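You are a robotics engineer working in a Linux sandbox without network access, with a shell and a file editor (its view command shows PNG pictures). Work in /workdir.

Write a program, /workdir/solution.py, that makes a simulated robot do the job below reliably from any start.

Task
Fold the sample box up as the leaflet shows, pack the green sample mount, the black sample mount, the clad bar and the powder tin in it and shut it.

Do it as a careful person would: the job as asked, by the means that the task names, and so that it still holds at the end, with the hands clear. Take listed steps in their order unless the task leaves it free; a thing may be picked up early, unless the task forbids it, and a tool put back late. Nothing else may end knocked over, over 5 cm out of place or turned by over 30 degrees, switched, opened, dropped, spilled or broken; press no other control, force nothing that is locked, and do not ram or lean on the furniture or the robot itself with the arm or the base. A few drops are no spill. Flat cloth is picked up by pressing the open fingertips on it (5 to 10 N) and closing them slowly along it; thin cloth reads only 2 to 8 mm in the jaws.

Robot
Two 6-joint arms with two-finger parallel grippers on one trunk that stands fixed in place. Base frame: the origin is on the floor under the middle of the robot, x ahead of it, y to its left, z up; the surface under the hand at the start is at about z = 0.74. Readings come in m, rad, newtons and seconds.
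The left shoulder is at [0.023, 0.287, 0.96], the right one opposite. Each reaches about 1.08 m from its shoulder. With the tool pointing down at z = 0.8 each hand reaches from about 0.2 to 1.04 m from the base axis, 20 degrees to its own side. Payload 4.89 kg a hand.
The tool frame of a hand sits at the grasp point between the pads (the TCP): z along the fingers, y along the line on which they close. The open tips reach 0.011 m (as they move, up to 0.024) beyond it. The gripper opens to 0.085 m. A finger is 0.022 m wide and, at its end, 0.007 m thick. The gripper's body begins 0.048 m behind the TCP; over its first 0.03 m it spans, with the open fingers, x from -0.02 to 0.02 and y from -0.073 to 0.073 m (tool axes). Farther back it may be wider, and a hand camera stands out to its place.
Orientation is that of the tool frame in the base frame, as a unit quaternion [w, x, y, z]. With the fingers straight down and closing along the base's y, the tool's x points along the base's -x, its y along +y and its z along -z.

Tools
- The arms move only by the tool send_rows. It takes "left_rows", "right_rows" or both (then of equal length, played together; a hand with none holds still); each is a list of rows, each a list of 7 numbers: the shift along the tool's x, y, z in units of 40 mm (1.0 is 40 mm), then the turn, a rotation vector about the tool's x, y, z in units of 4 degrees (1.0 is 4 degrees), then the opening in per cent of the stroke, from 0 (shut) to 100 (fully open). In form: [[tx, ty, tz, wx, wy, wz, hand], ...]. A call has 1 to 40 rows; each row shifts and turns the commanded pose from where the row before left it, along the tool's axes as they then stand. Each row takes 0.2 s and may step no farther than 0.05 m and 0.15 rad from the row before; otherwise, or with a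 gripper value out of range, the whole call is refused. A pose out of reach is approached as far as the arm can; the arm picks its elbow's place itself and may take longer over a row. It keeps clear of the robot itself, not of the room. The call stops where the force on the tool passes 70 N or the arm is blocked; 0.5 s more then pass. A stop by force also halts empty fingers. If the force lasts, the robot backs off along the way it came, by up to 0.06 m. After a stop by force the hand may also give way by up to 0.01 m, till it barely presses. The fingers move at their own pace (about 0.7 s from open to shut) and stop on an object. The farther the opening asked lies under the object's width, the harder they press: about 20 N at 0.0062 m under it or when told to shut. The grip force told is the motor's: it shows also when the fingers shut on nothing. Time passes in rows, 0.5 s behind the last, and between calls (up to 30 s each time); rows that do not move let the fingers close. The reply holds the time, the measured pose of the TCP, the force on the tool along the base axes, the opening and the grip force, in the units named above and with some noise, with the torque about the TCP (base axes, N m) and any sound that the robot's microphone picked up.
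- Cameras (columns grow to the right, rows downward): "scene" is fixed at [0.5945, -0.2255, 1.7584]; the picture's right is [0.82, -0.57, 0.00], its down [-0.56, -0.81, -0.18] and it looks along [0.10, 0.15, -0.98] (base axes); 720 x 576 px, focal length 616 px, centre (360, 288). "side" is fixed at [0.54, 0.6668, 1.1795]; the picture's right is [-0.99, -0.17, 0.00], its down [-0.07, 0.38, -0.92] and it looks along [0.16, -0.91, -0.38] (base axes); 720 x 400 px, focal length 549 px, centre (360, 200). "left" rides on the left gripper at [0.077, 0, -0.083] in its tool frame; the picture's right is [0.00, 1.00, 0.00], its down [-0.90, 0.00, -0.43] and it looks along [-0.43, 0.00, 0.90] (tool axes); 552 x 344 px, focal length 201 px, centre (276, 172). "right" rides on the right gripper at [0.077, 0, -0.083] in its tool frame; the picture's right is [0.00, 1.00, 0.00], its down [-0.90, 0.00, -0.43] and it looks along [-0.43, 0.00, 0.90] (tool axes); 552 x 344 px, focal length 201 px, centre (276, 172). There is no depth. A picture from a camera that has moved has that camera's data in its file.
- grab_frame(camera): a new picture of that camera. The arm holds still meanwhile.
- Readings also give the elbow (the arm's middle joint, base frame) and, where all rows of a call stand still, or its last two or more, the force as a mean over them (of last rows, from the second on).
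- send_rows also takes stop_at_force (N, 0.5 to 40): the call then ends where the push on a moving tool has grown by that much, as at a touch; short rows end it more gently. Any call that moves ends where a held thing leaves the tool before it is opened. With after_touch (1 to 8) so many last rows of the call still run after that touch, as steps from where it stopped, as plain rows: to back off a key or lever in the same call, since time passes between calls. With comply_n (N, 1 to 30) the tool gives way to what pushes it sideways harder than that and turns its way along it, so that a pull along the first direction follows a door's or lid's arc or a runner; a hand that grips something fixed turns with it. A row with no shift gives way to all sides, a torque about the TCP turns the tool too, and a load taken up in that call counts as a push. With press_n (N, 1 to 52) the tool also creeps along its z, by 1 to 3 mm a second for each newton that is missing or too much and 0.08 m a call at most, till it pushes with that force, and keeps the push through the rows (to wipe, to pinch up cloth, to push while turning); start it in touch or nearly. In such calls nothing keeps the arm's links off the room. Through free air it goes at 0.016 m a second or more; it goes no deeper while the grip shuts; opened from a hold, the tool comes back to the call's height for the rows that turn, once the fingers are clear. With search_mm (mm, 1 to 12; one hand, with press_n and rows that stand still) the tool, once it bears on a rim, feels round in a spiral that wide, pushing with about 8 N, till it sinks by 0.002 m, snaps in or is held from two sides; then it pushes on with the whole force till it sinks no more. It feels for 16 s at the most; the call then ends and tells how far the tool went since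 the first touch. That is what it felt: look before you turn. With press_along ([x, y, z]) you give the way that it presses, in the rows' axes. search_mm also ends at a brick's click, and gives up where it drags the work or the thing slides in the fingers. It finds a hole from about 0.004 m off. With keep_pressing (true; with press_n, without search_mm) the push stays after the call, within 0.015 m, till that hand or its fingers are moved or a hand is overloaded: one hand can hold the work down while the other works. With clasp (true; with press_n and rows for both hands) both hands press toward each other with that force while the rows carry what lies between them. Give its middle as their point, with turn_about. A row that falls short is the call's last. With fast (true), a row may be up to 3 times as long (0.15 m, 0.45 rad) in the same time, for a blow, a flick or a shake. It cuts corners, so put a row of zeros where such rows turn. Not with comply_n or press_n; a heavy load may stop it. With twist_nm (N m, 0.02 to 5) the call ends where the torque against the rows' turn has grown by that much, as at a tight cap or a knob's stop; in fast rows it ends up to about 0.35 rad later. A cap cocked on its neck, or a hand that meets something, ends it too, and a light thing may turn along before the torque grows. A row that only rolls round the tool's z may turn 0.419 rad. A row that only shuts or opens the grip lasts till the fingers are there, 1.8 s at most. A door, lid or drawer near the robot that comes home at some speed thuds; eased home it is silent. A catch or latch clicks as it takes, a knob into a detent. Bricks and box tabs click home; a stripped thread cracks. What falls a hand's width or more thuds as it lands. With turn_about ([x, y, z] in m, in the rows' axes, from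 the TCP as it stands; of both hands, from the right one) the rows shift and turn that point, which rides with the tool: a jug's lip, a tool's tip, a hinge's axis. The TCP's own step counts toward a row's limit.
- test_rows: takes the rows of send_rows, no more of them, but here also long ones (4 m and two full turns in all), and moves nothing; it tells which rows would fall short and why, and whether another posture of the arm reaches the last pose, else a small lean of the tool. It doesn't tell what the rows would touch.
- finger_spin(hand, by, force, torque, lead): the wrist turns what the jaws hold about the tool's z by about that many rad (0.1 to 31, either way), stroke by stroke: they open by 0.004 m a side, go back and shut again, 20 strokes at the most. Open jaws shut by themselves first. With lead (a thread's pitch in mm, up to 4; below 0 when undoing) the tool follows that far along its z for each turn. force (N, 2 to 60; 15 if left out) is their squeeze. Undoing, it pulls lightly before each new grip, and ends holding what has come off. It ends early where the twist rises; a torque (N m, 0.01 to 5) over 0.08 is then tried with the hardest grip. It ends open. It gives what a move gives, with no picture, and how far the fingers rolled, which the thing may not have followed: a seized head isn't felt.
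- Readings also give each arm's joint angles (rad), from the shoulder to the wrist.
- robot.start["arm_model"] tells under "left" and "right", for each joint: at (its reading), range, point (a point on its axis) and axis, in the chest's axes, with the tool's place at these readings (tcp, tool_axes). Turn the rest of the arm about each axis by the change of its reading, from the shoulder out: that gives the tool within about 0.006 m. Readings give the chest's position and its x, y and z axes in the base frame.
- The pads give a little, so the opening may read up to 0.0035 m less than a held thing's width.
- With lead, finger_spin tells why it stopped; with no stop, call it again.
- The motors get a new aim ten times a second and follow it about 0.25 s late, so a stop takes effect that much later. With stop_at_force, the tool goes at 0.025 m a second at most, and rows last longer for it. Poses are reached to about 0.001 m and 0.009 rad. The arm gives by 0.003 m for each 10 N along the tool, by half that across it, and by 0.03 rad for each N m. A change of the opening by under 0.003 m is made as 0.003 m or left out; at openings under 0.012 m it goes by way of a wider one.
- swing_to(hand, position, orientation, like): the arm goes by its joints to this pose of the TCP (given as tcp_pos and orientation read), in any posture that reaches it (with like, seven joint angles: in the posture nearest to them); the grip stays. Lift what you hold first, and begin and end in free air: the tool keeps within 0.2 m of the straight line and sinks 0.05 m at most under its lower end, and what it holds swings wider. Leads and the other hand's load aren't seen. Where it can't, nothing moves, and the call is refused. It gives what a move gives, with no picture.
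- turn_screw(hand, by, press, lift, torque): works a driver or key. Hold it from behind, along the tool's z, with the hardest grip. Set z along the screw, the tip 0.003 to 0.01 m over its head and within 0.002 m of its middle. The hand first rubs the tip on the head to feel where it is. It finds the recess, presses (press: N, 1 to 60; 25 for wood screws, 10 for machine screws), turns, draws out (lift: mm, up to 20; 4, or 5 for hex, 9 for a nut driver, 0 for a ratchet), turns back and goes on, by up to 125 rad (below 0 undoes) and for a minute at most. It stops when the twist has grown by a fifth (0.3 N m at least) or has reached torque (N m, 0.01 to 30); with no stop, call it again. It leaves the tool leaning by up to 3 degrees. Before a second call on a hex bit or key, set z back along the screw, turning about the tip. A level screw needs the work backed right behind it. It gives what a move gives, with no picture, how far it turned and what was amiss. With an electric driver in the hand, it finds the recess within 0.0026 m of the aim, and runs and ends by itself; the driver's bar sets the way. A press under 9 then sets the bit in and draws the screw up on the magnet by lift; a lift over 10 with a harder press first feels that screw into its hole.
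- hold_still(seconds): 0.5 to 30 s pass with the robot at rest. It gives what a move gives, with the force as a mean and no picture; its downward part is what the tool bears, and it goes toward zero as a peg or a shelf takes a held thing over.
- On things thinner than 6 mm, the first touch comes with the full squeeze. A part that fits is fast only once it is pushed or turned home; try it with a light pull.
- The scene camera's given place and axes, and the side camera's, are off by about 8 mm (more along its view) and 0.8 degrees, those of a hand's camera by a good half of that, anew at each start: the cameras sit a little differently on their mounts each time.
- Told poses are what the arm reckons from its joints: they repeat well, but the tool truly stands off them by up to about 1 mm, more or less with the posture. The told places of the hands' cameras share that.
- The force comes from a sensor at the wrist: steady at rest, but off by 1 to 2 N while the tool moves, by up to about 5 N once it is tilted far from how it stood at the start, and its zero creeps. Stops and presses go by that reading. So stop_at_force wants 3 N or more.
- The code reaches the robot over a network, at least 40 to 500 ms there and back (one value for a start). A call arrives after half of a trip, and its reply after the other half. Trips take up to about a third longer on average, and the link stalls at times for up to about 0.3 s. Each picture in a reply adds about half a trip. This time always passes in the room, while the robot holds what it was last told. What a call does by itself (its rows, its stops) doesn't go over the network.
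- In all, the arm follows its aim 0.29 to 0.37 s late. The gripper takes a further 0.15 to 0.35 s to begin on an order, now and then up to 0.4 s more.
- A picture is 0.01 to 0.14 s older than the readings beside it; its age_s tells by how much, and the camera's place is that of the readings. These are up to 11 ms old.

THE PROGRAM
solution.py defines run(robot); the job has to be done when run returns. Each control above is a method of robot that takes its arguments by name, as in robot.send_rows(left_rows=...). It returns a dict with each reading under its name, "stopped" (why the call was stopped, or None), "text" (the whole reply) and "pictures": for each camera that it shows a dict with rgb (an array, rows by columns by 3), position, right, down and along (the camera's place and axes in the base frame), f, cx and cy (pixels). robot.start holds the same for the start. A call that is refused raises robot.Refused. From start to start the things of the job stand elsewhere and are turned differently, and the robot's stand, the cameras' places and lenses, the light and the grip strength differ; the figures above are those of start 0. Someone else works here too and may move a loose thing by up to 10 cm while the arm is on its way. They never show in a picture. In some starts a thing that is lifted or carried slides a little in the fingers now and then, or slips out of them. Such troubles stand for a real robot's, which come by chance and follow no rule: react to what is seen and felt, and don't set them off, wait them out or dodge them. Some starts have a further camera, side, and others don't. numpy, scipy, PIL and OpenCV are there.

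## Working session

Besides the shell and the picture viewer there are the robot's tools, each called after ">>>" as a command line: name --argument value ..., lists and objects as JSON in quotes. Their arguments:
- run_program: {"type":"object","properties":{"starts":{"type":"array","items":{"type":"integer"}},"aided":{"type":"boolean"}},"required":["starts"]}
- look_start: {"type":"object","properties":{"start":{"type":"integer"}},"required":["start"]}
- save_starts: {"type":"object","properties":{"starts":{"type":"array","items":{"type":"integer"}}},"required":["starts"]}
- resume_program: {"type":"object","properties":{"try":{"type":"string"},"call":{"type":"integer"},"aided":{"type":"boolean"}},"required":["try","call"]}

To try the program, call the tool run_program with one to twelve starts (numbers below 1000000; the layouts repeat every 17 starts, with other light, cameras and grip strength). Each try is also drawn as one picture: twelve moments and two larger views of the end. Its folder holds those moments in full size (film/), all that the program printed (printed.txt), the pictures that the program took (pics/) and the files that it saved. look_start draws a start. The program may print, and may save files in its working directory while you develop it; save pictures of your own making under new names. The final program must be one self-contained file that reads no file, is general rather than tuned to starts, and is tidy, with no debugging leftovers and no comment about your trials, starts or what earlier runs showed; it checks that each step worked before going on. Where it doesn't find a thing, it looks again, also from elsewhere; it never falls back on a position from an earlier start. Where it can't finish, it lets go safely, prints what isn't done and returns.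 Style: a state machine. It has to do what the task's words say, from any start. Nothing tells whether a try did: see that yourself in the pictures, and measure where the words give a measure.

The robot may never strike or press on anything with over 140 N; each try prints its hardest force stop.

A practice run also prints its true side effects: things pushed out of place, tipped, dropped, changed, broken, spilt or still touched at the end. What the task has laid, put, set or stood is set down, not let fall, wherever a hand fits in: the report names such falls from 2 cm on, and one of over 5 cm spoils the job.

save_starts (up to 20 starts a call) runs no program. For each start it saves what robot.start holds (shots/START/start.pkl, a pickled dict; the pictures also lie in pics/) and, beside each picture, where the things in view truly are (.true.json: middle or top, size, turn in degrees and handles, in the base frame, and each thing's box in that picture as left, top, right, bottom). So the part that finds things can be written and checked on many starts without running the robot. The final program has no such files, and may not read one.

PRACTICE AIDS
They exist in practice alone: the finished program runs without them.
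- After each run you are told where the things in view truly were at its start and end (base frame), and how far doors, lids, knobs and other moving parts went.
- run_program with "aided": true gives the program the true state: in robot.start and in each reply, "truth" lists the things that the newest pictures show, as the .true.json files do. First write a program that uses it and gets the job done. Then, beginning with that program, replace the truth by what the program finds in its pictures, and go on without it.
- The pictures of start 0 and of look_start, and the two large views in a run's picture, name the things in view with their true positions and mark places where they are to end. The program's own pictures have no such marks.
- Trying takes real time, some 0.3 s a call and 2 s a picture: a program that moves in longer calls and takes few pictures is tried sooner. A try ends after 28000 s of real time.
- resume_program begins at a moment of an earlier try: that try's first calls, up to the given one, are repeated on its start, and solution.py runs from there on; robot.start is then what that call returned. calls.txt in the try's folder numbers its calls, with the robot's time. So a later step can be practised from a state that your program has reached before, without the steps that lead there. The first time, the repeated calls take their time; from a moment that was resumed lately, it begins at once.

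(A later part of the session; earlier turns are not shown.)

View /workdir/runs/069_start221/film.png

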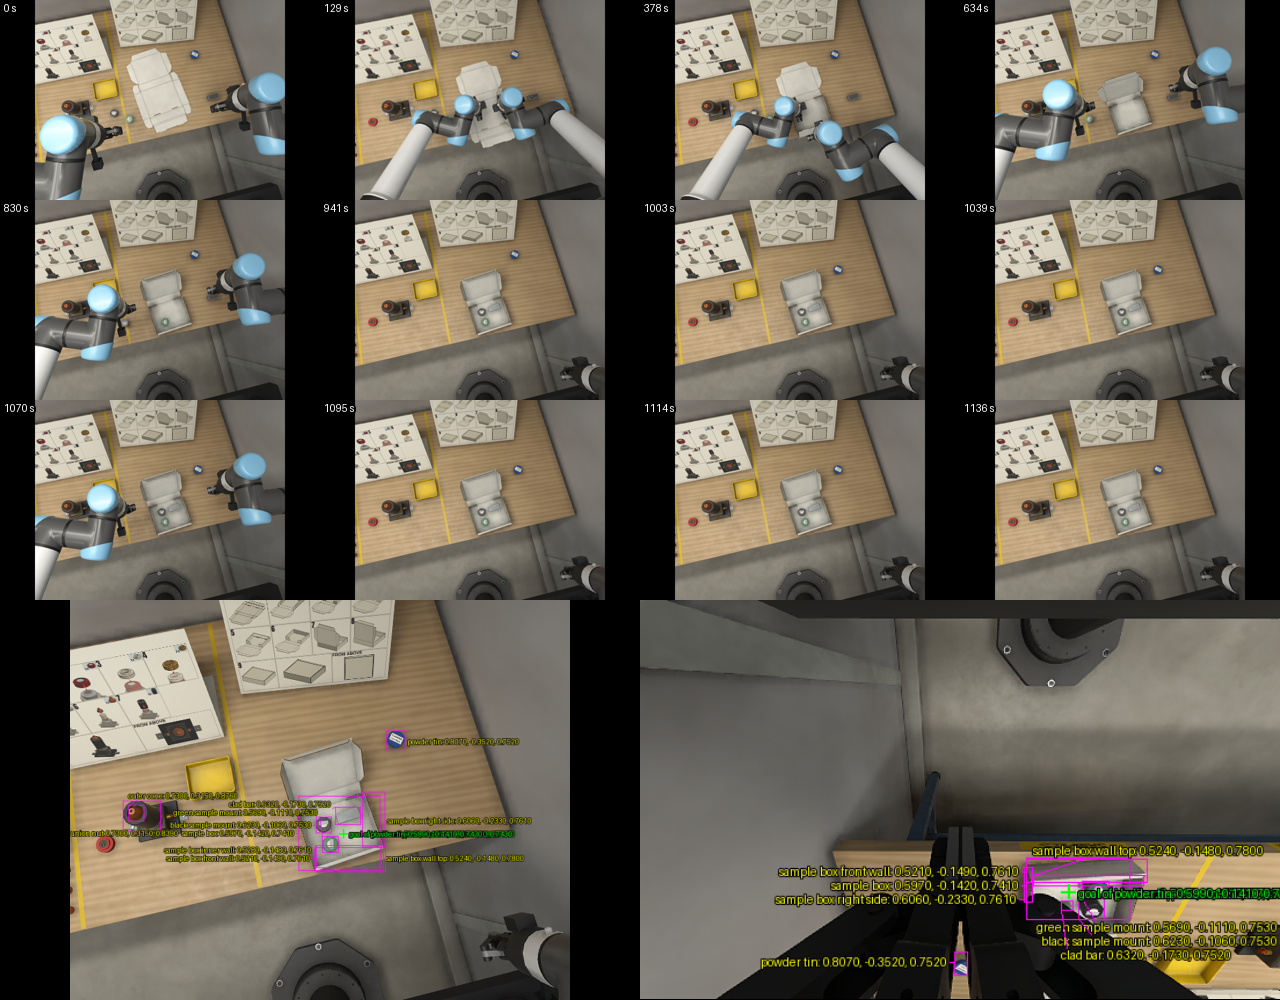

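```bash
cd /workdir; ls runs/069_start221/pics | grep png | tail -50 | tr '\n' ' '; echo; tail -110 runs/069_start221/calls.txt | tr '\n' ';'; echo; grep -n "^class \|^def \|    def " solution.py | sed -n 1,400p | tr '\n' ';' | cut -c1-9000
```

```text
410_right.png 411_scene.png 413_scene.png 415_right.png 425_scene.png 427_right.png 436_scene.png 438_left.png 439_right.png 440_scene.png 442_scene.png 446_scene.png 448_left.png 449_right.png 450_scene.png 452_scene.png 456_scene.png 458_left.png 459_right.png 460_scene.png 462_scene.png 466_scene.png 468_left.png 469_right.png 470_scene.png 472_scene.png 476_scene.png 478_left.png 479_right.png 480_scene.png 482_scene.png 486_scene.png 488_left.png 489_right.png 490_scene.png 492_scene.png 496_scene.png 498_left.png 499_right.png 500_scene.png 502_scene.png 506_scene.png 508_left.png 509_right.png 510_scene.png 512_scene.png 516_scene.png 518_left.png 519_right.png 520_scene.png 
379 915.0 s send_rows;380 915.4 s grab_frame;381 917.2 s send_rows;382 919.6 s send_rows;383 922.0 s send_rows;384 927.2 s send_rows;385 929.6 s send_rows;386 931.9 s send_rows;387 934.0 s send_rows;388 935.6 s send_rows;389 940.4 s send_rows;390 940.8 s grab_frame;391 951.7 s send_rows;392 952.0 s grab_frame;393 953.6 s send_rows;394 956.0 s send_rows;395 958.5 s send_rows;396 961.4 s send_rows;397 962.6 s send_rows;398 965.0 s send_rows;399 966.4 s send_rows;400 971.0 s send_rows;401 971.3 s grab_frame;402 976.4 s send_rows;403 976.8 s grab_frame;404 977.4 s grab_frame;405 977.9 s grab_frame;406 984.9 s send_rows;407 985.2 s grab_frame;408 987.2 s send_rows;409 988.4 s send_rows;410 990.1 s send_rows;411 990.5 s grab_frame;412 995.5 s send_rows;413 995.8 s grab_frame;414 996.3 s grab_frame;415 996.9 s grab_frame;416 1002.4 s send_rows;417 1002.7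 s grab_frame;418 1004.9 s send_rows;419 1006.1 s send_rows;420 1008.0 s send_rows;421 1008.3 s grab_frame;422 1013.4 s send_rows;423 1013.7 s grab_frame;424 1014.2 s grab_frame;425 1014.7 s grab_frame;426 1020.9 s send_rows;427 1021.2 s grab_frame;428 1023.2 s send_rows;429 1024.4 s send_rows;430 1026.2 s send_rows;431 1026.5 s grab_frame;432 1031.5 s send_rows;433 1031.8 s grab_frame;434 1032.3 s grab_frame;435 1032.8 s grab_frame;436 1038.5 s send_rows;437 1038.8 s grab_frame;438 1040.8 s send_rows;439 1042.0 s send_rows;440 1043.8 s send_rows;441 1044.2 s grab_frame;442 1049.3 s send_rows;443 1049.7 s grab_frame;444 1050.2 s grab_frame;445 1050.7 s grab_frame;446 1057.1 s send_rows;447 1057.5 s grab_frame;448 1059.8 s send_rows;449 1060.9 s send_rows;450 1062.7 s send_rows;451 1063.0 s grab_frame;452 1068.5 s send_rows;453 1068.8 s grab_frame;454 1069.4 s grab_frame;455 1069.9 s grab_frame;456 1075.6 s send_rows;457 1075.9 s grab_frame;458 1078.2 s send_rows;459 1079.5 s send_rows;460 1081.3 s send_rows;461 1081.6 s grab_frame;462 1087.0 s send_rows;463 1087.4 s grab_frame;464 1087.9 s grab_frame;465 1088.4 s grab_frame;466 1094.7 s send_rows;467 1095.1 s grab_frame;468 1097.5 s send_rows;469 1098.7 s send_rows;470 1100.5 s send_rows;471 1100.9 s grab_frame;472 1106.1 s send_rows;473 1106.5 s grab_frame;474 1107.0 s grab_frame;475 1107.5 s grab_frame;476 1113.8 s send_rows;477 1114.1 s grab_frame;478 1116.4 s send_rows;479 1117.6 s send_rows;480 1119.4 s send_rows;481 1119.7 s grab_frame;482 1125.2 s send_rows;483 1125.5 s grab_frame;484 1126.1 s grab_frame;485 1126.6 s grab_frame;486 1130.2 s send_rows;487 1131.4 s send_rows;488 1135.4 s send_rows;
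22:def vec(*values):;26:def unit(v):;30:def sin(angle):;34:def cos(angle):;38:def wrap(angle):;42:def ramp(values, low, high):;46:def heading(angle):;50:def bearing(v):;54:def turn(axis, angle):;60:def from_base(point):;64:def inside(outline, points):;72:class Place(namedtuple("Place", "x y yaw")):;76:    def origin(self):;80:    def axes(self):;83:    def to_table(self, points):;86:    def from_table(self, points):;96:def mirrored(half):;100:def box_panels():;131:def panel_frames(place, folds):;142:def on_blank(points):;146:def rim_points(spacing=4.0):;168:def folded_rims(place, folds):;176:def card_between(place, folds, eye, points):;192:def whiteness(upward):;198:class View:;201:    def __init__(self, camera, picture, error, blockers=()):;214:    def wood_colour(self):;224:    def cover(self, balls):;235:    def rays(self, pixels):;239:    def correct(self, error):;243:    def pixels(self, points):;247:    def shows(self, points, margin=3):;254:    def sample(image, pixels):;261:    def at(self, image, points):;265:    def colours(self):;279:    def drops(self, kinds, pixels, normals, offsets):;293:def expected_edges(view, place, folds):;324:def find_edges(expected, reach):;336:def edge_misses(edges, place, folds):;344:def settle(misses, values, prior, spread, scale, robust=True):;359:def fit_box(views, place, folds, loose=(), reaches=(8, 4, 2.5)):;361:    def unpack(values):;375:def calibrate(views, places):;386:        def misses(error):;399:    def disagreement(values):;417:def table_grid(step, z, x, y):;422:def table_spots(step, x, y):;426:def spots_round(middle, reach, step):;430:def folded_outlines(place, folds):;435:def fill(shape, outlines):;442:def search_box(view, folds, near=None, within=150, yaws=None):;468:def scan_fold(views, place, folds, name):;470:    def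 score(angle):;483:def best(fits):;487:def fit_folds(views, place, folds, loose):;500:class Area:;506:    def __init__(self, mask):;510:    def within(cls, outlines):;513:    def distance(self, points):;517:def opened(mask, width):;524:def find_table(view, box):;537:def find_clutter(view, table, box, folds, items):;549:class Shape(namedtuple("Shape", "length width height mirror colour face")):;553:    def is_round(self):;556:    def rim(self, yaw):;567:    def tumbled(self):;584:class Item(namedtuple("Item", "shape place")):;588:    def origin(self):;591:    def points(self, margin=0.0, levels=(0, 0.5, 1)):;597:class ItemFinder:;600:    def __init__(self, view, box, folds):;608:    def shows(self, item):;612:    def in_sight(self, points):;615:    def scores(self, shape, middles, yaw):;640:    def cuts_wall(self, rims):;645:    def best(self, shape, middles, yaws):;650:    def locate(self, shape, spots):;658:    def near(self, item):;663:    def search(self, wanted, spots):;695:class Trouble(Exception):;699:def tip_length(opening):;704:def down(camera, lean=0.0, toward=None):;711:def tip_pose(place, point, axes, opening=0.0, edge=(0, 0, 0)):;717:def raised(pose, by):;721:def slow(step, *poses):;725:def gripper_balls(pose):;738:class Arm:;743:    def __init__(self, start, hand):;752:    def chain(self, angles):;762:    def solve(self, pose):;776:    def within_reach(self, pose):;782:    def balls(self, angles):;794:class Hands:;799:    def __init__(self, robot):;806:    def measured(self, hand):;811:    def opening(self, hand):;814:    def force(self, hand):;817:    def tip(self, hand, edge=(0, 0, 0)):;821:    def balls(self, hand):;825:    def take_aim(self, hand, loaded=True):;832:    def listen(self, reply):;836:    def picture(self, camera):;839:    def wait(self, seconds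):;842:    def row_poses(self, ways):;858:    def row(self, hand, pose):;864:    def move_both(self, ways, holding=False, **options):;892:    def move(self, hand, *poses, **options):;895:    def shift(self, hand, by, step=40.0, **options):;899:    def feel(self, hand, by, force=4.0):;903:    def lower(self, **goals):;908:    def grip(self, hand, opening, rows=4):;911:    def press(self, hand, force, shift=(0, 0, 0)):;917:    def travel_way(self, hand, goal, height):;926:    def travel(self, height, **goals):;943:def stations(table):;949:def between(start, end, count):;956:def about_pivot(point, yaw):;960:def strokes(start, goal):;970:def drag_grips(start, goal, table, arms):;988:def room_needed(box, folds, goals, works):;997:def carried(pose, start, end):;1003:def grasp_pose(grasp, place, lift=0.0, spread=0.0):;1010:def grasps(shape, leans):;1019:class Surroundings:;1022:    def __init__(self, arms, table, clutter, box, folds, others):;1028:    def table_room(self, spots):;1033:    def hand_room(self, pose):;1041:    def arm_fits(self, hand, pose):;1049:    def choose(self, options, least=1.0):;1059:def grasp_cost(grasp, place, box):;1100:def ears(side):;1104:def on_lid(back, lid, along, inward):;1110:class Job:;1115:    def __init__(self, robot):;1126:    def run(self):;1143:    def next_state(self):;1162:    def next_fold(self):;1163:        def creased(name):;1183:    def slope(self):;1187:    def station(self, state):;1191:    def is_flat(self):;1194:    def well_placed(self, state):;1201:    def room_needed(self):;1205:    def missing(self):;1208:    def others(self, *names):;1211:    def in_box(self, name):;1215:    def packed(self, name):;1218:    def left_to_do(self):;1224:    def view(self, camera):;1228:    def expect(self, folds, *mishaps):;1233:    def look(self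, *hands):;1246:    def box_in(self, scene):;1256:    def measure(self, views, place):;1265:    def box_moved(self, place):;1272:    def look_for_items(self, view, names):;1290:    def map_table(self, scene):;1310:    def survey(self):;1341:    def search_with_hands(self, find):;1355:    def overview(self):;1359:    def find_items(self):;1368:    def at(self, point, axes, opening=0.0, edge=(0, 0, 0), step=40.0):;1371:    def headroom(self):;1375:    def let_go(self, to_rest=False):;1384:    def hold(self, hold):;1400:    def place(self, *next_state):;1428:    def hover(self, hand, pose):;1437:    def feel_edge(self, hand, edge, way, expected):;1449:    def crease(self, name):;1455:        def at(out, z, step):;1458:        def arc(angles, radius, step):;1493:    def turn_ears(self, hand):;1498:        def at(end, angle, gap=0.0, z=20.0, step=10.0):;1520:    def roll_front(self):;1524:        def at(x, z, step):;1543:    def straddle(self, front, back, step=4.0, y=0.0):;1548:    def swing_inner_wall(self):;1552:        def follow(*tips):;1569:    def lock_front(self):;1598:    def bend(self, name):;1603:        def at(angles, opening=0.0, off=0.0, step=8.0):;1610:        def found():;1636:    def ground(self, place):;1641:    def surroundings(self, name):;1644:    def parking_spot(self, name):;1654:    def park(self, name):;1669:    def draw_out(self, name):;1697:    def slot(self, name):;1709:    def packing_moves(self, name):;1724:    def pack(self, name):;1740:    def approach(self, name, hand, pose):;1758:    def carry(self, name, grasp, way):;1782:    def set_down(self, pose):;1793:    def on_lid_corner(self, back, lid, along, tilt, y, over=0.0, lean=30.0, opening=44.0, step=8.0):;1800:    def at_left_wing(self, lid, y, step):;1804:    def at_front_wall(self, x, z, step=40.0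, y=45.0):;1807:    def hold_front_wall(self, right):;1814:    def squeeze_flap(self):;1818:        def over(back, lid, behind, above, step):;1822:        def at(flap, slack=0.0, back=90.0, roll=0.0):;1844:    def lower_lid(self):;1853:        def steer(lid, slack=0.0):;1877:    def shut(self):;1881:        def on_top(lid, step):;1911:    def free_hands(self):;1927:    def recover(self):;1943:    def withdraw(self):;1951:def run(robot):;
```

```bash
cd /workdir && sed -n 547,692p solution.py; sed -n 1110,1366p solution.py
```

```text
# ---------------------------------------------------------------- the things to pack

class Shape(namedtuple("Shape", "length width height mirror colour face")):
    """An item's size as it lies, how high its side mirrors the table, and its looks."""

    @property
    def is_round(self):
        return self.length == self.width

    def rim(self, yaw):
        """Points round the footprint, about its middle, and the outward normals there."""
        if self.is_round:
            normals = np.array([heading(angle) for angle in range(0, 360, 15)])
            return normals * self.width / 2, normals
        rim = [(s * X * self.length / 2 + t * Y * self.width, s * X)
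               for s in (1, -1) for t in np.linspace(-0.35, 0.35, 5)]
        rim += [(s * Y * self.width / 2 + t * X * self.length, s * Y)
                for s in (1, -1) for t in np.linspace(-0.42, 0.42, 8)]
        return np.array(rim).transpose(1, 0, 2) @ turn(Z, yaw).T

    def tumbled(self):
        """The same item upside down, on its side and on end. A disc on its rim looks like a smaller block."""
        length, width, height = self[:3]
        upright = [(0.92 * width, height, 0.85 * width, 0.2 * width)] if self.is_round \
            else [(length, height, width, 0), (width, height, length, 0)]
        return [Shape(*size, "green" if self.colour == "green" else "grey", "plain") for size in [self[:4], *upright]]


ITEMS = {
    "green sample mount": Shape(40, 40, 20, 0, "green", "bright"),
    "black sample mount": Shape(40, 40, 20, 0, "grey", "bright"),
    "clad bar": Shape(60, 28, 18, 0, "grey", "rough"),
    "powder tin": Shape(47, 47, 24, 16, "blue", "bright"),
}
PACKING = dict(zip(ITEMS, [(-24, 34), (30, 34), (32, -33), (-23, -33)]))


class Item(namedtuple("Item", "shape place")):
    """How and where an item lies."""

    @property
    def origin(self):
        return self.place.origin

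    def points(self, margin=0.0, levels=(0, 0.5, 1)):
        """Points round its side, at these shares of its height."""
        rim, normals = self.shape.rim(self.place.yaw)
        return np.vstack([self.origin + rim + margin * normals + Z * self.shape.height * t for t in levels])


class ItemFinder:
    """Finds the items in a view: on wood by their colours, and on card, which is grey too, by outline."""

    def __init__(self, view, box, folds):
        self.view, self.box, self.folds, colours = view, box, folds, view.colours
        card = fill(view.rgb.shape[:2], [view.pixels(o) for o in folded_outlines(box, folds)])
        self.card = cv2.dilate(card, np.ones((5, 5), np.uint8)).astype(np.float32)
        self.thing = np.clip(colours["grey"] * (1 - self.card) + colours["green"] + colours["blue"], 0, 1)
        self.light = np.log(colours["light"])
        self.lively = ramp(np.abs(self.light - cv2.blur(self.light, (7, 7))), 0.02, 0.08)

    def shows(self, item):
        """Whether the item's top would be in plain sight."""
        return self.in_sight(item.points(4, [1])).all()

    def in_sight(self, points):
        return self.view.shows(points) & (card_between(self.box, self.folds, self.view.eye, points) == 0)

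    def scores(self, shape, middles, yaw):
        """How well the shape would fit the picture at each of these places."""
        view = self.view
        rim, normals = shape.rim(yaw)
        top = middles[:, None] + Z * shape.height
        facing = np.einsum("mnk,nk->mn", view.eye - top - rim, normals) > 0
        edge = top + rim - Z * (shape.height - shape.mirror) * facing[..., None]
        seen = view.shows(edge)
        share = seen / np.maximum(seen.sum(1, keepdims=True), 0.75 * len(rim))
        pixel = np.linalg.norm(view.eye - edge, axis=2, keepdims=True) / view.focal
        contrast = sum(view.at(self.thing, edge - gap * normals) - view.at(self.thing, edge + gap * normals)
                       for gap in (np.maximum(2, 1.6 * pixel), np.maximum(4.5, 3 * pixel))) / 2
        weakest = np.sort(np.where(seen, contrast, 0.5), 1)[:, :6].mean(1)
        across = np.array([view.at(self.light, edge + gap * normals) for gap in (-3, -1.5, 0, 1.5, 3)])
        steps = ramp(np.abs(across[2:] - across[:-2]), 0.04, 0.13)
        outline = ramp(((0.8 * steps.max(0) + 0.2 * steps[1]) * share).sum(1), 0.55, 1.0)
        if shape.face != "plain":
            outline *= ramp(view.at(self.lively, top + 0.45 * rim[::2]).mean(1), 0.1, 0.3)
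        form = np.maximum(0.75 * (contrast * share).sum(1) + 0.25 * weakest,
                          outline * (view.at(self.card, edge).mean(1) > 0.2))
        own = view.at(view.colours[shape.colour], top + rim - 3.5 * normals).mean(1)
        bright = ramp(view.at(view.colours["light"], top + rim[::4] / 5).mean(1), 0.85, 1.15)
        face = {"bright": 0.7 + 0.3 * bright, "rough": 1 - 0.1 * bright, "plain": 0.85}[shape.face]
        return np.minimum(own / 0.6, 1) * form * face * ~self.cuts_wall(top + rim)

    def cuts_wall(self, rims):
        """Which of the rims would lie partly within the box's walls and partly without."""
        within = (np.abs(self.box.from_table(rims)[..., :2] - (2, 0)) < (72, 91)).all(-1)
        return within.any(1) & ~within.all(1) & (self.folds["front wall"] > 70)

    def best(self, shape, middles, yaws):
        scores = np.array([self.scores(shape, middles, yaw) for yaw in yaws])
        i, j = np.unravel_index(scores.argmax(), scores.shape)
        return middles[j], yaws[i], scores[i, j]

    def locate(self, shape, spots):
        """The best score of the shape near any of the spots, and the item that this makes."""
        middle, yaw, score = self.best(shape, spots, [0] if shape.is_round else np.arange(0, 180, 10.0))
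        for step in (1.5, 0.5):
            middle, yaw, score = self.best(shape, spots_round(middle, 3 * step, step),
                                           [0] if shape.is_round else yaw + 2 * step * np.arange(-3, 4))
        return score, Item(shape, Place(middle[0], middle[1], yaw))

    def near(self, item):
        """The item as it lies, if it is about where it was taken to be."""
        score, found = self.locate(item.shape, spots_round(item.place, 9, 3))
        return found if score > 0.42 else None

    def search(self, wanted, spots):
        """Those of the wanted items that lie at any of the spots in one of their shapes, no two in one spot."""
        view, ring = self.view, np.array([heading(angle) for angle in range(0, 360, 45)])
        plain = any(shape.face == "plain" for shapes in wanted.values() for shape in shapes)
        marks = self.thing + self.card * (1 if plain else self.lively)
        spots = spots[self.in_sight(spots + 18 * Z)]
        spots = spots[view.at(marks, spots[:, None] + 13 * ring + 20 * Z).mean(1) > 0.35]
        spots = spots[view.at(self.thing, spots[:, None] + 50 * ring + 10 * Z).mean(1) < 0.6]
        found = {}
        while len(spots):
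            fits = [(*self.locate(shape, spots), name) for name in wanted if name not in found
                    for shape in wanted[name]]
            fits = [fit for fit in fits if fit[0] > 0.48]
            if not fits:
                break
            _, item, name = max(fits, key=lambda fit: fit[0] + (fit[1].shape.colour != "grey"))
            found[name] = item
            spots = spots[np.linalg.norm(spots - item.origin, axis=1) > 30]
        return found


# ---------------------------------------------------------------- the robot

HANDS = ("left", "right")
OTHER = {"left": "right", "right": "left"}
SIDE = {"left": 1, "right": -1}
STROKE = 85.3
BACK_EDGE = (-11, 0, 0)
Pose = namedtuple("Pose", "point axes opening step", defaults=(0.0, 40.0))
TABLE = Place(0, 0, 0)
class Job:
    """The state machine. Each state acts and looks; what is then known decides on the next state."""

    TRIES = {"place": 14, "pack": 10, "find_items": 8, "lock_front": 5}

    def __init__(self, robot):
        self.hands = Hands(robot)
        self.errors = {camera: np.zeros(6) for camera in (*HANDS, "scene")}
        self.box = self.table = self.clutter = self.fixtures = None
        self.holding = self.carrying = self.unconfirmed = None
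        self.folds = dict(FLAT)
        self.guesses = [{}]
        self.items = {}
        self.faint, self.fallen, self.done = set(), set(), set()
        self.visits = Counter()

    def run(self):
        state = self.next_state()
        while state and self.visits[state] < self.TRIES.get(state[0], 4):
            self.visits[state] += 1
            try:
                getattr(self, state[0])(*state[1:])
                state = self.next_state()
            except (Trouble, self.hands.robot.Refused) as trouble:
                print(f"{' '.join(state)}: {trouble}")
                if state != RECOVER:
                    state, self.visits[RECOVER] = RECOVER, 0
        self.withdraw()
        if state:
            print(f"Gave up at '{' '.join(state)}'. Not done: {', '.join(self.left_to_do())}.")
        else:
            print("The box is folded, packed and shut.")

    def next_state(self):
        if self.table is None:
            return ("survey",)
        if "shut" in self.done:
            return None
        if self.missing():
            return ("find_items",)
        state = self.next_fold() or next((("pack", name) for name in ITEMS if not self.packed(name)), ("shut",))
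        if state == ("shut",) and self.folds["flap"] < 80 and self.slope() < 110 and self.visits["squeeze_flap",] < 3:
            state = ("squeeze_flap",)
        if any(map(self.in_box, ITEMS)):
            return state
        if state[0] != "pack":
            room = self.room_needed()
            for name, item in self.items.items():
                if room.distance(item.points()).min() < 4 and self.visits["park", name] < 4:
                    return ("park", name)
        return state if self.well_placed(state) else ("place", *state)

    def next_fold(self):
        def creased(name):
            return self.folds[name] >= CREASES[name].least

        if "lock" not in self.done:
            for side in ("right", "left"):
                if not creased(side + " side") and max(self.folds[ear] for ear in ears(side)) < 45:
                    return ("crease", side + " side")
            for side in ("left", "right"):
                if side not in self.done:
                    return ("turn_ears", side)
            return ("lock_front",) if self.folds["wall top"] > 35 else ("roll_front",)
        if any(map(self.in_box, ITEMS)):
            return None
        if self.slope() < 25:
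            return ("bend", "back wall") if creased("right wing") else ("crease", "right wing")
        for name in ("right wing", "left wing", "flap"):
            if name not in self.done or self.folds[name] < 50:
                return ("bend", name if self.slope() > 60 else "back wall")
        return ("bend", "flap") if self.slope() > 66 and self.visits["bend", "flap"] < 3 else None

    def slope(self):
        """The lid's angle to the table: 0 when it lies flat, 180 when it is shut."""
        return self.folds["back wall"] + self.folds["lid"]

    def station(self, state):
        at_edge, near = stations(self.table)
        return near if "lock" in self.done and state[0] not in ("pack", "shut") else at_edge

    def is_flat(self):
        return max(self.folds.values()) < 30

    def well_placed(self, state):
        """Whether the box is near enough its station. Only the flat blank can be turned."""
        goal = self.station(state)
        off = vec(self.box.x - goal.x, self.box.y - goal.y, wrap(self.box.yaw - goal.yaw) * self.is_flat())
        strict = self.is_flat() and self.visits[("place", *state)] < 10
        return (np.abs(off) < ((10, 20, 6) if strict else (15, 32, 10))).all()

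    def room_needed(self):
        works = stations(self.table)
        return room_needed(self.box, self.folds, strokes(self.box, works[0]), works)

    def missing(self):
        return [name for name in ITEMS if name not in self.items]

    def others(self, *names):
        return [item for name, item in self.items.items() if name not in names]

    def in_box(self, name):
        return "lock" in self.done and name in self.items \
            and (np.abs(self.box.from_table(self.items[name].origin)[:2]) < (74, 90)).all()

    def packed(self, name):
        return name in self.done and self.in_box(name)

    def left_to_do(self):
        folding = ["folding the box"] if self.table is None or self.next_fold() else []
        return folding + [f"packing the {name}" for name in ITEMS if not self.packed(name)] + ["shutting the box"]

    # ------------------------------------------------------------ looking

    def view(self, camera):
        picture = self.hands.picture(camera)
        return View(camera, picture, self.errors[camera], np.vstack([self.hands.balls(hand) for hand in HANDS]))

    def expect(self, folds, *mishaps):
        """Notes what the next moves should make of these folds, and what else they might."""
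        self.guesses = [folds, *mishaps, {name: self.folds[name] for name in folds}]
        self.folds.update(folds)

    def look(self, *hands):
        """Finds the box near its last place, and measures the folds that may have changed."""
        views = [self.view(camera) for camera in (*hands, "scene")]
        fit = self.measure(views, self.box)
        if fit.match < 0.6:
            fit = best([fit, self.measure(views, self.box_in(views[-1]).place)])
        if fit.match < 0.5 or fit.doubt > 1.0:
            raise Trouble("the box is not as expected")
        self.box_moved(fit.place)
        self.folds = fit.folds
        self.guesses = [{name: fit.folds[name] for name in ("back wall", "lid") if fit.folds[name] > 25}]
        return views[-1]

    def box_in(self, scene):
        """How the scene shows the box, which may have been pushed or moved."""
        fits = []
        for guess in self.guesses:
            folds = {**self.folds, **guess}
            found = search_box(scene, folds, self.box, 150, self.box.yaw + np.arange(-60, 61, 3))
            places = [Place(x, y, found.yaw) for x, y, _ in spots_round(found, 12, 12)] if found else []
            fits += [fit_box([scene], place, folds, list(guess)) for place in [self.box] + places]
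        return best(fits)

    def measure(self, views, place):
        """The best fit that comes of the guesses; a good one ends the search."""
        fits = []
        for guess in self.guesses:
            fits.append(fit_folds(views, place, {**self.folds, **guess}, list(guess)))
            if fits[-1].match > 0.68:
                break
        return best(fits)

    def box_moved(self, place):
        for name in list(filter(self.in_box, ITEMS)):
            shape, was = self.items[name]
            x, y, _ = place.to_table(self.box.from_table(was.origin))
            self.items[name] = Item(shape, Place(x, y, was.yaw + place.yaw - self.box.yaw))
        self.box = place

    def look_for_items(self, view, names):
        """Searches the view for these items, wherever it looks down steeply and at nothing that is known."""
        front, wall, line = self.table
        spots = table_spots(4, (front, front + 500), (wall, min(line + 250, 450)))
        if self.fixtures:
            spots = spots[self.fixtures.distance(spots) > 8]
        sights = unit(view.eye - spots - 10 * Z)
        passes = [np.linalg.norm(np.cross(sights, view.eye - other.origin - 10 * Z), axis=1) > 28
                  for other in self.others(*names)]
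        spots = spots[np.all([sights[:, 2] > cos(50), *passes], 0)]
        wanted = {name: [ITEMS[name]] + ITEMS[name].tumbled() * (name in self.fallen) for name in names}
        found = ItemFinder(view, self.box, self.folds).search(wanted, spots)
        for name, item in found.items():
            if name not in self.items or np.linalg.norm(item.origin - self.items[name].origin) > 10:
                self.done.discard(name)
        self.items.update(found)
        return not self.missing()

    def map_table(self, scene):
        """Checks where the items are, looks for those that have gone, and maps what else stands about.

        A faint item, which it took a hand's camera to find, is not given up because the scene fails to show it.
        """
        finder, lost = ItemFinder(scene, self.box, self.folds), self.missing()
        for name, item in list(self.items.items()):
            found = finder.near(item)
            if found and not self.packed(name):
                self.items[name] = found
            elif not found and finder.shows(item):
                lost.append(name)
                if not self.packed(name) and name not in self.faint:
                    del self.items[name]
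        if lost:
            self.look_for_items(scene, lost)
        self.clutter = find_clutter(scene, self.table, self.box, self.folds, self.items.values())
        if self.fixtures is None and not self.missing():
            self.fixtures = self.clutter

    def survey(self):
        """Finds the flat blank, learns from it how the cameras sit, and maps the table."""
        self.hands.travel(240, **REST)
        scene = self.view("scene")
        place = search_box(scene, FLAT)
        if place is None:
            place = self.search_with_hands(lambda view: search_box(view, FLAT))
        self.box = fit_box([scene], place, FLAT).place
        yaw = (self.box.yaw + 90) % 180 - 90 + 10 * (self.visits["survey",] - 1)
        middle = Place(*self.box.to_table((60, 0, 0))[:2], yaw)
        spots = {"right": [((-40, -40, 130), down(-90, 8, 180)), ((-110, 0, 140), down(180, 5))],
                 "left": [((-70, 60, 140), down(90, 15, 135)), ((-130, 10, 140), down(180, 15, 135))]}
        views = [scene]
        for hand in spots:
            for point, axes in spots[hand]:
                self.hands.travel(130, **{hand: tip_pose(middle, point, axes)})
                views.append(self.view(hand))
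            self.hands.travel(180, **{hand: REST[hand]})
        places = [search_box(view, FLAT, self.box, 80, self.box.yaw + np.arange(-4, 5, 2)) for view in views]
        if None in places:
            raise Trouble("a camera does not show the blank")
        box, errors, sound = calibrate(views, places)
        if not sound:
            raise Trouble("the cameras do not agree on the blank")
        self.box, self.errors = box, errors
        scene = self.view("scene")
        self.table = find_table(scene, box)
        if self.table is None:
            raise Trouble("the table's edges are not in sight")
        self.map_table(scene)

    def search_with_hands(self, find):
        """Looks over the table with the hands' cameras until `find` finds something."""
        front = self.table.front if self.table else 480
        for hand, spots in (("left", [(60, 60), (60, -120)]), ("right", [(60, -380), (220, -380), (60, -220)])):
            for x, y in spots:
                self.hands.travel(200, **{hand: tip_pose(TABLE, (front + x, y, 200), down(180, 10))})
                found = find(self.view(hand))
                if found:
                    break
            self.hands.travel(200, **{hand: REST[hand]})
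            if found:
                return found
        raise Trouble("nothing found")

    def overview(self):
        self.let_go(to_rest=True)
        self.map_table(self.look())

    def find_items(self):
        self.overview()
        if self.missing():
            self.faint.update(self.missing())
            self.search_with_hands(lambda view: self.look_for_items(view, self.missing()))
            self.clutter = find_clutter(self.view("scene"), self.table, self.box, self.folds, self.items.values())

    # ------------------------------------------------------------ holding and moving the box
```

```bash
cd /workdir && sed -n 995,1068p solution.py; sed -n 1634,1792p solution.py; sed -n 1909,1952p solution.py; ls src dev
```

```text
def carried(pose, start, end):
    """The pose, moved along with something that goes from one place to another."""
    return pose._replace(point=end.to_table(start.from_table(pose.point)),
                         axes=end.axes @ start.axes.T @ pose.axes)


def grasp_pose(grasp, place, lift=0.0, spread=0.0):
    """The hand at an item, the lowest edge of its fingertips just over the item's foot."""
    axes = down(grasp.camera, grasp.lean)
    pose = tip_pose(place, Z * (3.5 + 11 * abs(sin(grasp.lean)) + lift), axes, grasp.width)
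    return pose._replace(opening=min(grasp.width + spread, STROKE))


def grasps(shape, leans):
    """Ways to take an item; the camera's heading counts from the item's own."""
    if shape.is_round:
        ways = [(shape.width, camera) for camera in range(0, 360, 15)]
    else:
        ways = [(shape.width, 0), (shape.width, 180), (shape.length, 90), (shape.length, 270)]
    return [Grasp(hand, width, camera, lean) for hand in HANDS for width, camera in ways for lean in leans]


class Surroundings:
    """What a hand has to keep clear of while it moves one item."""

    def __init__(self, arms, table, clutter, box, folds, others):
        self.arms, self.table, self.clutter = arms, table, clutter
        solids = [other.points(-depth) for other in others for depth in (0, 9, 18)]
        self.points = np.vstack([folded_rims(box, folds)[0], *solids])
        self.standing = self.points[self.points[:, 2] > 5]

    def table_room(self, spots):
        """How far each spot on the table is from anything, the table's edge included."""
        things = np.linalg.norm(spots[:, None, :2] - self.points[:, :2], axis=2).min(1)
        return np.min([things, self.clutter.distance(spots), spots[:, 0] - self.table.front], 0)

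    def hand_room(self, pose):
        """The gripper's least distance from anything. Clutter, its height unknown, counts less higher up."""
        balls = gripper_balls(pose)
        middles, radii = balls[:, :3], balls[:, 3]
        things = np.linalg.norm(middles[:, None] - self.standing, axis=2).min(1)
        clutter = self.clutter.distance(middles) + 0.6 * np.maximum(middles[:, 2] - radii - 25, 0)
        return (np.minimum(things, clutter) - radii).min()

    def arm_fits(self, hand, pose):
        """Whether the arm reaches the pose without winding up its wrist or nearing the wall."""
        angles = self.arms[hand].solve(pose) if abs(wrap(bearing(pose.axes[:, 0]))) > 55 else None
        if angles is None:
            return False
        balls = np.vstack([self.arms[hand].balls(angles), gripper_balls(pose)])
        return (balls[:, 1] - np.minimum(1.6 * balls[:, 3], balls[:, 3] + 15)).min() > self.table.wall

    def choose(self, options, least=1.0):
        """Of (choice, hand, poses, cost), the roomiest and cheapest choice that the arm can do."""
        rooms = [min(self.hand_room(pose) for pose in poses) for _, _, poses, _ in options]
        for k in np.argsort([cost - min(room, 20) for (*_, cost), room in zip(options, rooms)]):
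            choice, hand, poses, _ = options[k]
            if rooms[k] > least and all(self.arm_fits(hand, pose) for pose in poses):
                return choice
        return None


def grasp_cost(grasp, place, box):
    """Upright grasps across the narrow way, by the hand on that side, come first."""
    across = SIDE[grasp.hand] * (place.y - box.y) < -60
    return abs(grasp.lean) / 4 + grasp.width / 10 + 25 * across \
        + abs(wrap(place.yaw + grasp.camera - 180)) / 40


# ---------------------------------------------------------------- the job

REST = {"left": Pose(vec(330, 400, 260), down(180)), "right": Pose(vec(310, -360, 260), down(180))}
    # ------------------------------------------------------------ moving the items

    def ground(self, place):
        """The height at which an item stands there: on the card or on the table."""
        lying = [outline for outline in folded_outlines(self.box, self.folds) if outline[:, 2].max() < 8]
        return CARD * any(inside(outline, place.origin) for outline in lying)

    def surroundings(self, name):
        return Surroundings(self.hands.arms, self.table, self.clutter, self.box, self.folds, self.others(name))

    def parking_spot(self, name):
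        """The nearest spot of bare table that is out of the way and easy for a hand to get at."""
        (front, wall, line), item = self.table, self.items[name]
        spots = table_spots(8, (front + 45, min(front + 450, 860)), (wall + 185, min(line, 150) + 120))
        room = np.min([self.room_needed().distance(spots) - item.shape.length / 2 + 35,
                       self.clutter.distance(spots) - 15,
                       *[np.linalg.norm(spots - other.origin, axis=1) - 35 for other in self.others(name)]], 0)
        far = np.linalg.norm(spots - item.origin, axis=1)
        return spots[np.argmin(far + 30 * np.maximum(50 - room, 0))]

    def park(self, name):
        """Sets an item down where it is out of the way."""
        self.overview()
        if name not in self.items:
            return
        (shape, place), spot = self.items[name], self.parking_spot(name)
        goal = Place(spot[0], spot[1], place.yaw)
        grasp = self.surroundings(name).choose([
            (grasp, grasp.hand, [grasp_pose(grasp, spot, lift, 18) for spot in (place, goal) for lift in (0, 75)],
             grasp_cost(grasp, place, self.box)) for grasp in grasps(shape, (0, 12, -12, 24, -24, 34, -34))])
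        if grasp is None:
            self.draw_out(name)
        else:
            self.carry(name, grasp, [goal])

    def draw_out(self, name):
        """Draws an item into the open with shut fingertips pressed on its top. One that stands high tips over."""
        hands, (shape, place), around = self.hands, self.items[name], self.surroundings(name)
        top, options = place.origin + Z * (self.ground(place) + shape.height), []
        headings = (place.yaw + 90, place.yaw - 90) if shape.height > UNDER_LID else range(0, 360, 30)
        for toward, hand, side, lean in product(headings, HANDS, (1, -1), (45, 20)):
            pull = (32 if self.in_box(name) else 70) * heading(toward)
            pose = tip_pose(TABLE, top, down(toward + 90 * side, lean, toward), 0, (0, 7 * side, 0))
            room = around.table_room(place.origin + np.outer((0, 0.4, 0.7, 1), pull))
            if room[1:].min() > min(room[0], shape.length / 2) + 3:
                poses = [raised(pose, 60), pose, pose._replace(point=pose.point + pull)]
                options.append(((hand, pose, pull), hand, poses, -room[-1] / 2 - lean / 5))
        choice = around.choose(options)
        if choice is None:
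            self.faint.discard(name)
            raise Trouble("no way to get at the " + name)
        hand, pose, pull = choice
        found = self.approach(name, hand, raised(pose, 60))
        if found:
            del self.items[name]
            above = max(56 - top[2], 14) * Z
            hands.lower(**{hand: pose._replace(point=pose.point + found.origin - place.origin + above)})
            if not hands.feel(hand, -above - 6 * Z):
                raise Trouble(f"the {name} is not under the fingers")
            hands.shift(hand, -2 * Z)
            hands.shift(hand, pull, 6)
            hands.shift(hand, 50 * Z, 10)

    def slot(self, name):
        """The item's own place in the box or, if that is taken, the nearest free one."""
        shape = self.items[name].shape
        spots = table_spots(2, (-64 + shape.width / 2, 69 - shape.width / 2),
                            (-76 + shape.length / 2, 77 - shape.length / 2))
        cost = np.linalg.norm(spots[:, :2] - PACKING[name], axis=1)
        rim = spots[:, None] + shape.rim(90)[0]
        for other in self.others(name):
            gap = np.linalg.norm(rim[:, :, None] - self.box.from_table(other.points(0, [0])), axis=3).min((1, 2))
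            cost += 100 * np.maximum(6 - gap, 0)
        return self.box.to_table(spots[np.argmin(cost)])

    def packing_moves(self, name):
        """The ways of taking an item to its slot, as options to choose from. It comes in over a side."""
        (shape, place), (x, y, _) = self.items[name], self.slot(name)
        gate = self.box.to_table((-10, np.copysign(205, self.box.from_table(place.origin)[1]), 0))
        gate, foot = (place.origin, CARD) if self.in_box(name) else (gate, 0.0)
        for grasp in grasps(shape, [0]):
            for yaw in np.array((180, 90, 270)) - grasp.camera if shape.is_round else (90, 270):
                way = [Place(gate[0], gate[1], place.yaw), Place(gate[0], gate[1], self.box.yaw + yaw),
                       Place(x, y, self.box.yaw + yaw)]
                poses = [grasp_pose(grasp, place, lift, 18) for lift in (foot, 75)]
                poses += [grasp_pose(grasp, way[-1], CARD, 9)]
                poses += [grasp_pose(grasp, spot, CARRY_HEIGHT) for spot in between(place, way[0], 2)]
                twist = abs(wrap(way[-1].yaw - place.yaw))
                yield (grasp, way), grasp.hand, poses, grasp_cost(grasp, place, self.box) + twist / 40

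    def pack(self, name):
        """Sets an item down on the box's floor. One that has fallen in is taken up and set down anew."""
        self.overview()
        if name not in self.items or self.packed(name):
            return
        too_high = self.items[name].shape.height > UNDER_LID
        choice = None if too_high else self.surroundings(name).choose(list(self.packing_moves(name)))
        if self.in_box(name) and self.visits["pack", name] > 7:
            self.done.add(name)
        elif choice:
            self.carry(name, *choice)
        elif too_high or self.in_box(name):
            self.draw_out(name)
        else:
            self.park(name)

    def approach(self, name, hand, pose):
        """Brings the hand over an item and tells where that is, or None if it has to be looked for again.

        An item that only the scene's camera finds, but twice in the same place, counts as being there.
        """
        shape, planned = self.items[name]
        self.hands.travel(175, **{hand: pose})
        self.hands.take_aim(hand, loaded=False)
        found = ItemFinder(self.view(hand), self.box, self.folds).near(self.items[name])
        if found:
            turned = (not shape.is_round) * ((found.place.yaw - planned.yaw + 90) % 180 - 90)
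            return found.place._replace(yaw=planned.yaw + turned)
        if self.unconfirmed and np.linalg.norm(self.unconfirmed.origin - planned.origin) < 5:
            return planned
        self.unconfirmed = planned
        self.faint.discard(name)
        return None

    def carry(self, name, grasp, way):
        """Takes the item, carries it low by way of these places, and sets it down by touch."""
        hands, hand = self.hands, grasp.hand
        place = self.approach(name, hand, grasp_pose(grasp, self.items[name].place, 75, 18))
        if place is None:
            return
        shape, _ = self.items.pop(name)
        hands.move(hand, grasp_pose(grasp, place, 35, 18)._replace(step=20))
        hands.lower(**{hand: grasp_pose(grasp, place, self.ground(place), 18)})
        hands.grip(hand, grasp.width - 10, 5)
        if not -5 < hands.opening(hand) - grasp.width < 3:
            raise Trouble(f"the {name} is not between the fingers")
        self.carrying = (hand, grasp_pose(grasp, place, self.ground(place), -10), grasp.width)
        poses = [grasp_pose(grasp, spot, CARRY_HEIGHT, -10)._replace(step=20) for spot in [place] + way]
        if hands.move(hand, *poses, holding=True) or hands.opening(hand) < grasp.width - 6:
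            self.carrying = None
            self.fallen.add(name)
            raise Trouble(f"the {name} slipped out of the fingers")
        self.set_down(grasp_pose(grasp, way[-1], self.ground(way[-1]), -10))
        self.items[name] = Item(shape, way[-1])
        if self.in_box(name):
            self.done.add(name)
        hands.shift(hand, 60 * Z, 20)

    def set_down(self, pose):
        """Lowers the held item until it stands, and opens the fingers."""
        hand, _, width = self.carrying
        if self.hands.move(hand, raised(pose, 14)._replace(step=5), stop_at_force=5):
            raise Trouble("the item came down on something")
        self.hands.feel(hand, -18 * Z, 3.5)
        self.hands.grip(hand, width + 9)
        self.carrying = None

    # ------------------------------------------------------------ shutting

    # ------------------------------------------------------------ when something goes wrong

    def free_hands(self):
        """Puts back what a hand carries, and lifts both hands off whatever they touch."""
        hands = self.hands
        if self.carrying:
            hand, origin, _ = self.carrying
            hands.take_aim(hand)
            now, over = hands.aim[hand], raised(origin, CARRY_HEIGHT)._replace(step=20)
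            hands.move(hand, raised(now, over.point[2] - now.point[2]), over)
            self.set_down(origin)
        for hand in HANDS:
            hands.take_aim(hand)
            if hands.opening(hand) > 1.2:
                hands.grip(hand, min(hands.opening(hand) + 14, STROKE))
            hands.shift(hand, Z * max(0, 60 - hands.tip(hand)[2]), 6)
        self.holding = None

    def recover(self):
        """Takes the hands away and finds out afresh how the box and the items lie."""
        self.free_hands()
        self.hands.travel(200, **REST)
        if self.table is None:
            return
        scene = self.view("scene")
        place, self.folds, *_ = self.box_in(scene)
        self.box_moved(place)
        self.let_go()
        if self.visits[RECOVER] > 1:
            free = AJAR if "lock" in self.done else ["left side", "right side", *ears("left"), *ears("right"), *ROLLED]
            self.guesses.append({name: self.folds[name] for name in free})
        self.look(*HANDS)
        self.map_table(scene)

    def withdraw(self):
        try:
            self.free_hands()
            self.hands.travel(200, **REST)
        except (Trouble, self.hands.robot.Refused) as trouble:
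            print(f"The hands could not be taken all the way back: {trouble}")


def run(robot):
    Job(robot).run()
dev:
base0.py
build.py
c26.pkl
dry.py
final_v1.py
final_v9.py
hook.py
kin.py
lg.sh
lib.py
mk.sh
mont.py
montage66.py
o.png
p_ajar.py
p_caught.py
p_drop.py
rect.py
sub.py
t1.py
t10.py
t11.py
t12.py
t13.py
t14.py
t15.py
t16.py
t17.py
t18.py
t19.py
t2.py
t20.py
t21.py
t22.py
t23.py
t24.py
t25.py
t26.py
t27.py
t28.py
t29.py
t3.py
t4.py
t5.py
t6.py
t7.py
t8.py
t9.py
util.py
v.py

src:
10_head.py
20_box.py
30_vision.py
40_robot.py
45_plans.py
50_job.py
```

```bash
cd /workdir && python3 - <<'EOF'
from PIL import Image, ImageDraw
r='runs/069_start221/pics/'
names=['425_scene','436_scene','440_scene','442_scene','427_right','439_right','438_left','415_right']
out=Image.new('RGB',(1600,1100))
for k,n in enumerate(names):
    im=Image.open(r+n+'.png').convert('RGB')
    if 'scene' in n:
        im=im.crop((280,170,500,400)).resize((400,418),Image.LANCZOS); pos=(k*400,0)
    else:
        pos=(((k-4)%2)*560,420+((k-4)//2)*340)
    ImageDraw.Draw(im).text((3,3),n,fill=(255,255,0))
    out.paste(im,pos)
out.save('dev/o.png')
EOF
```

```text
(no output)
```

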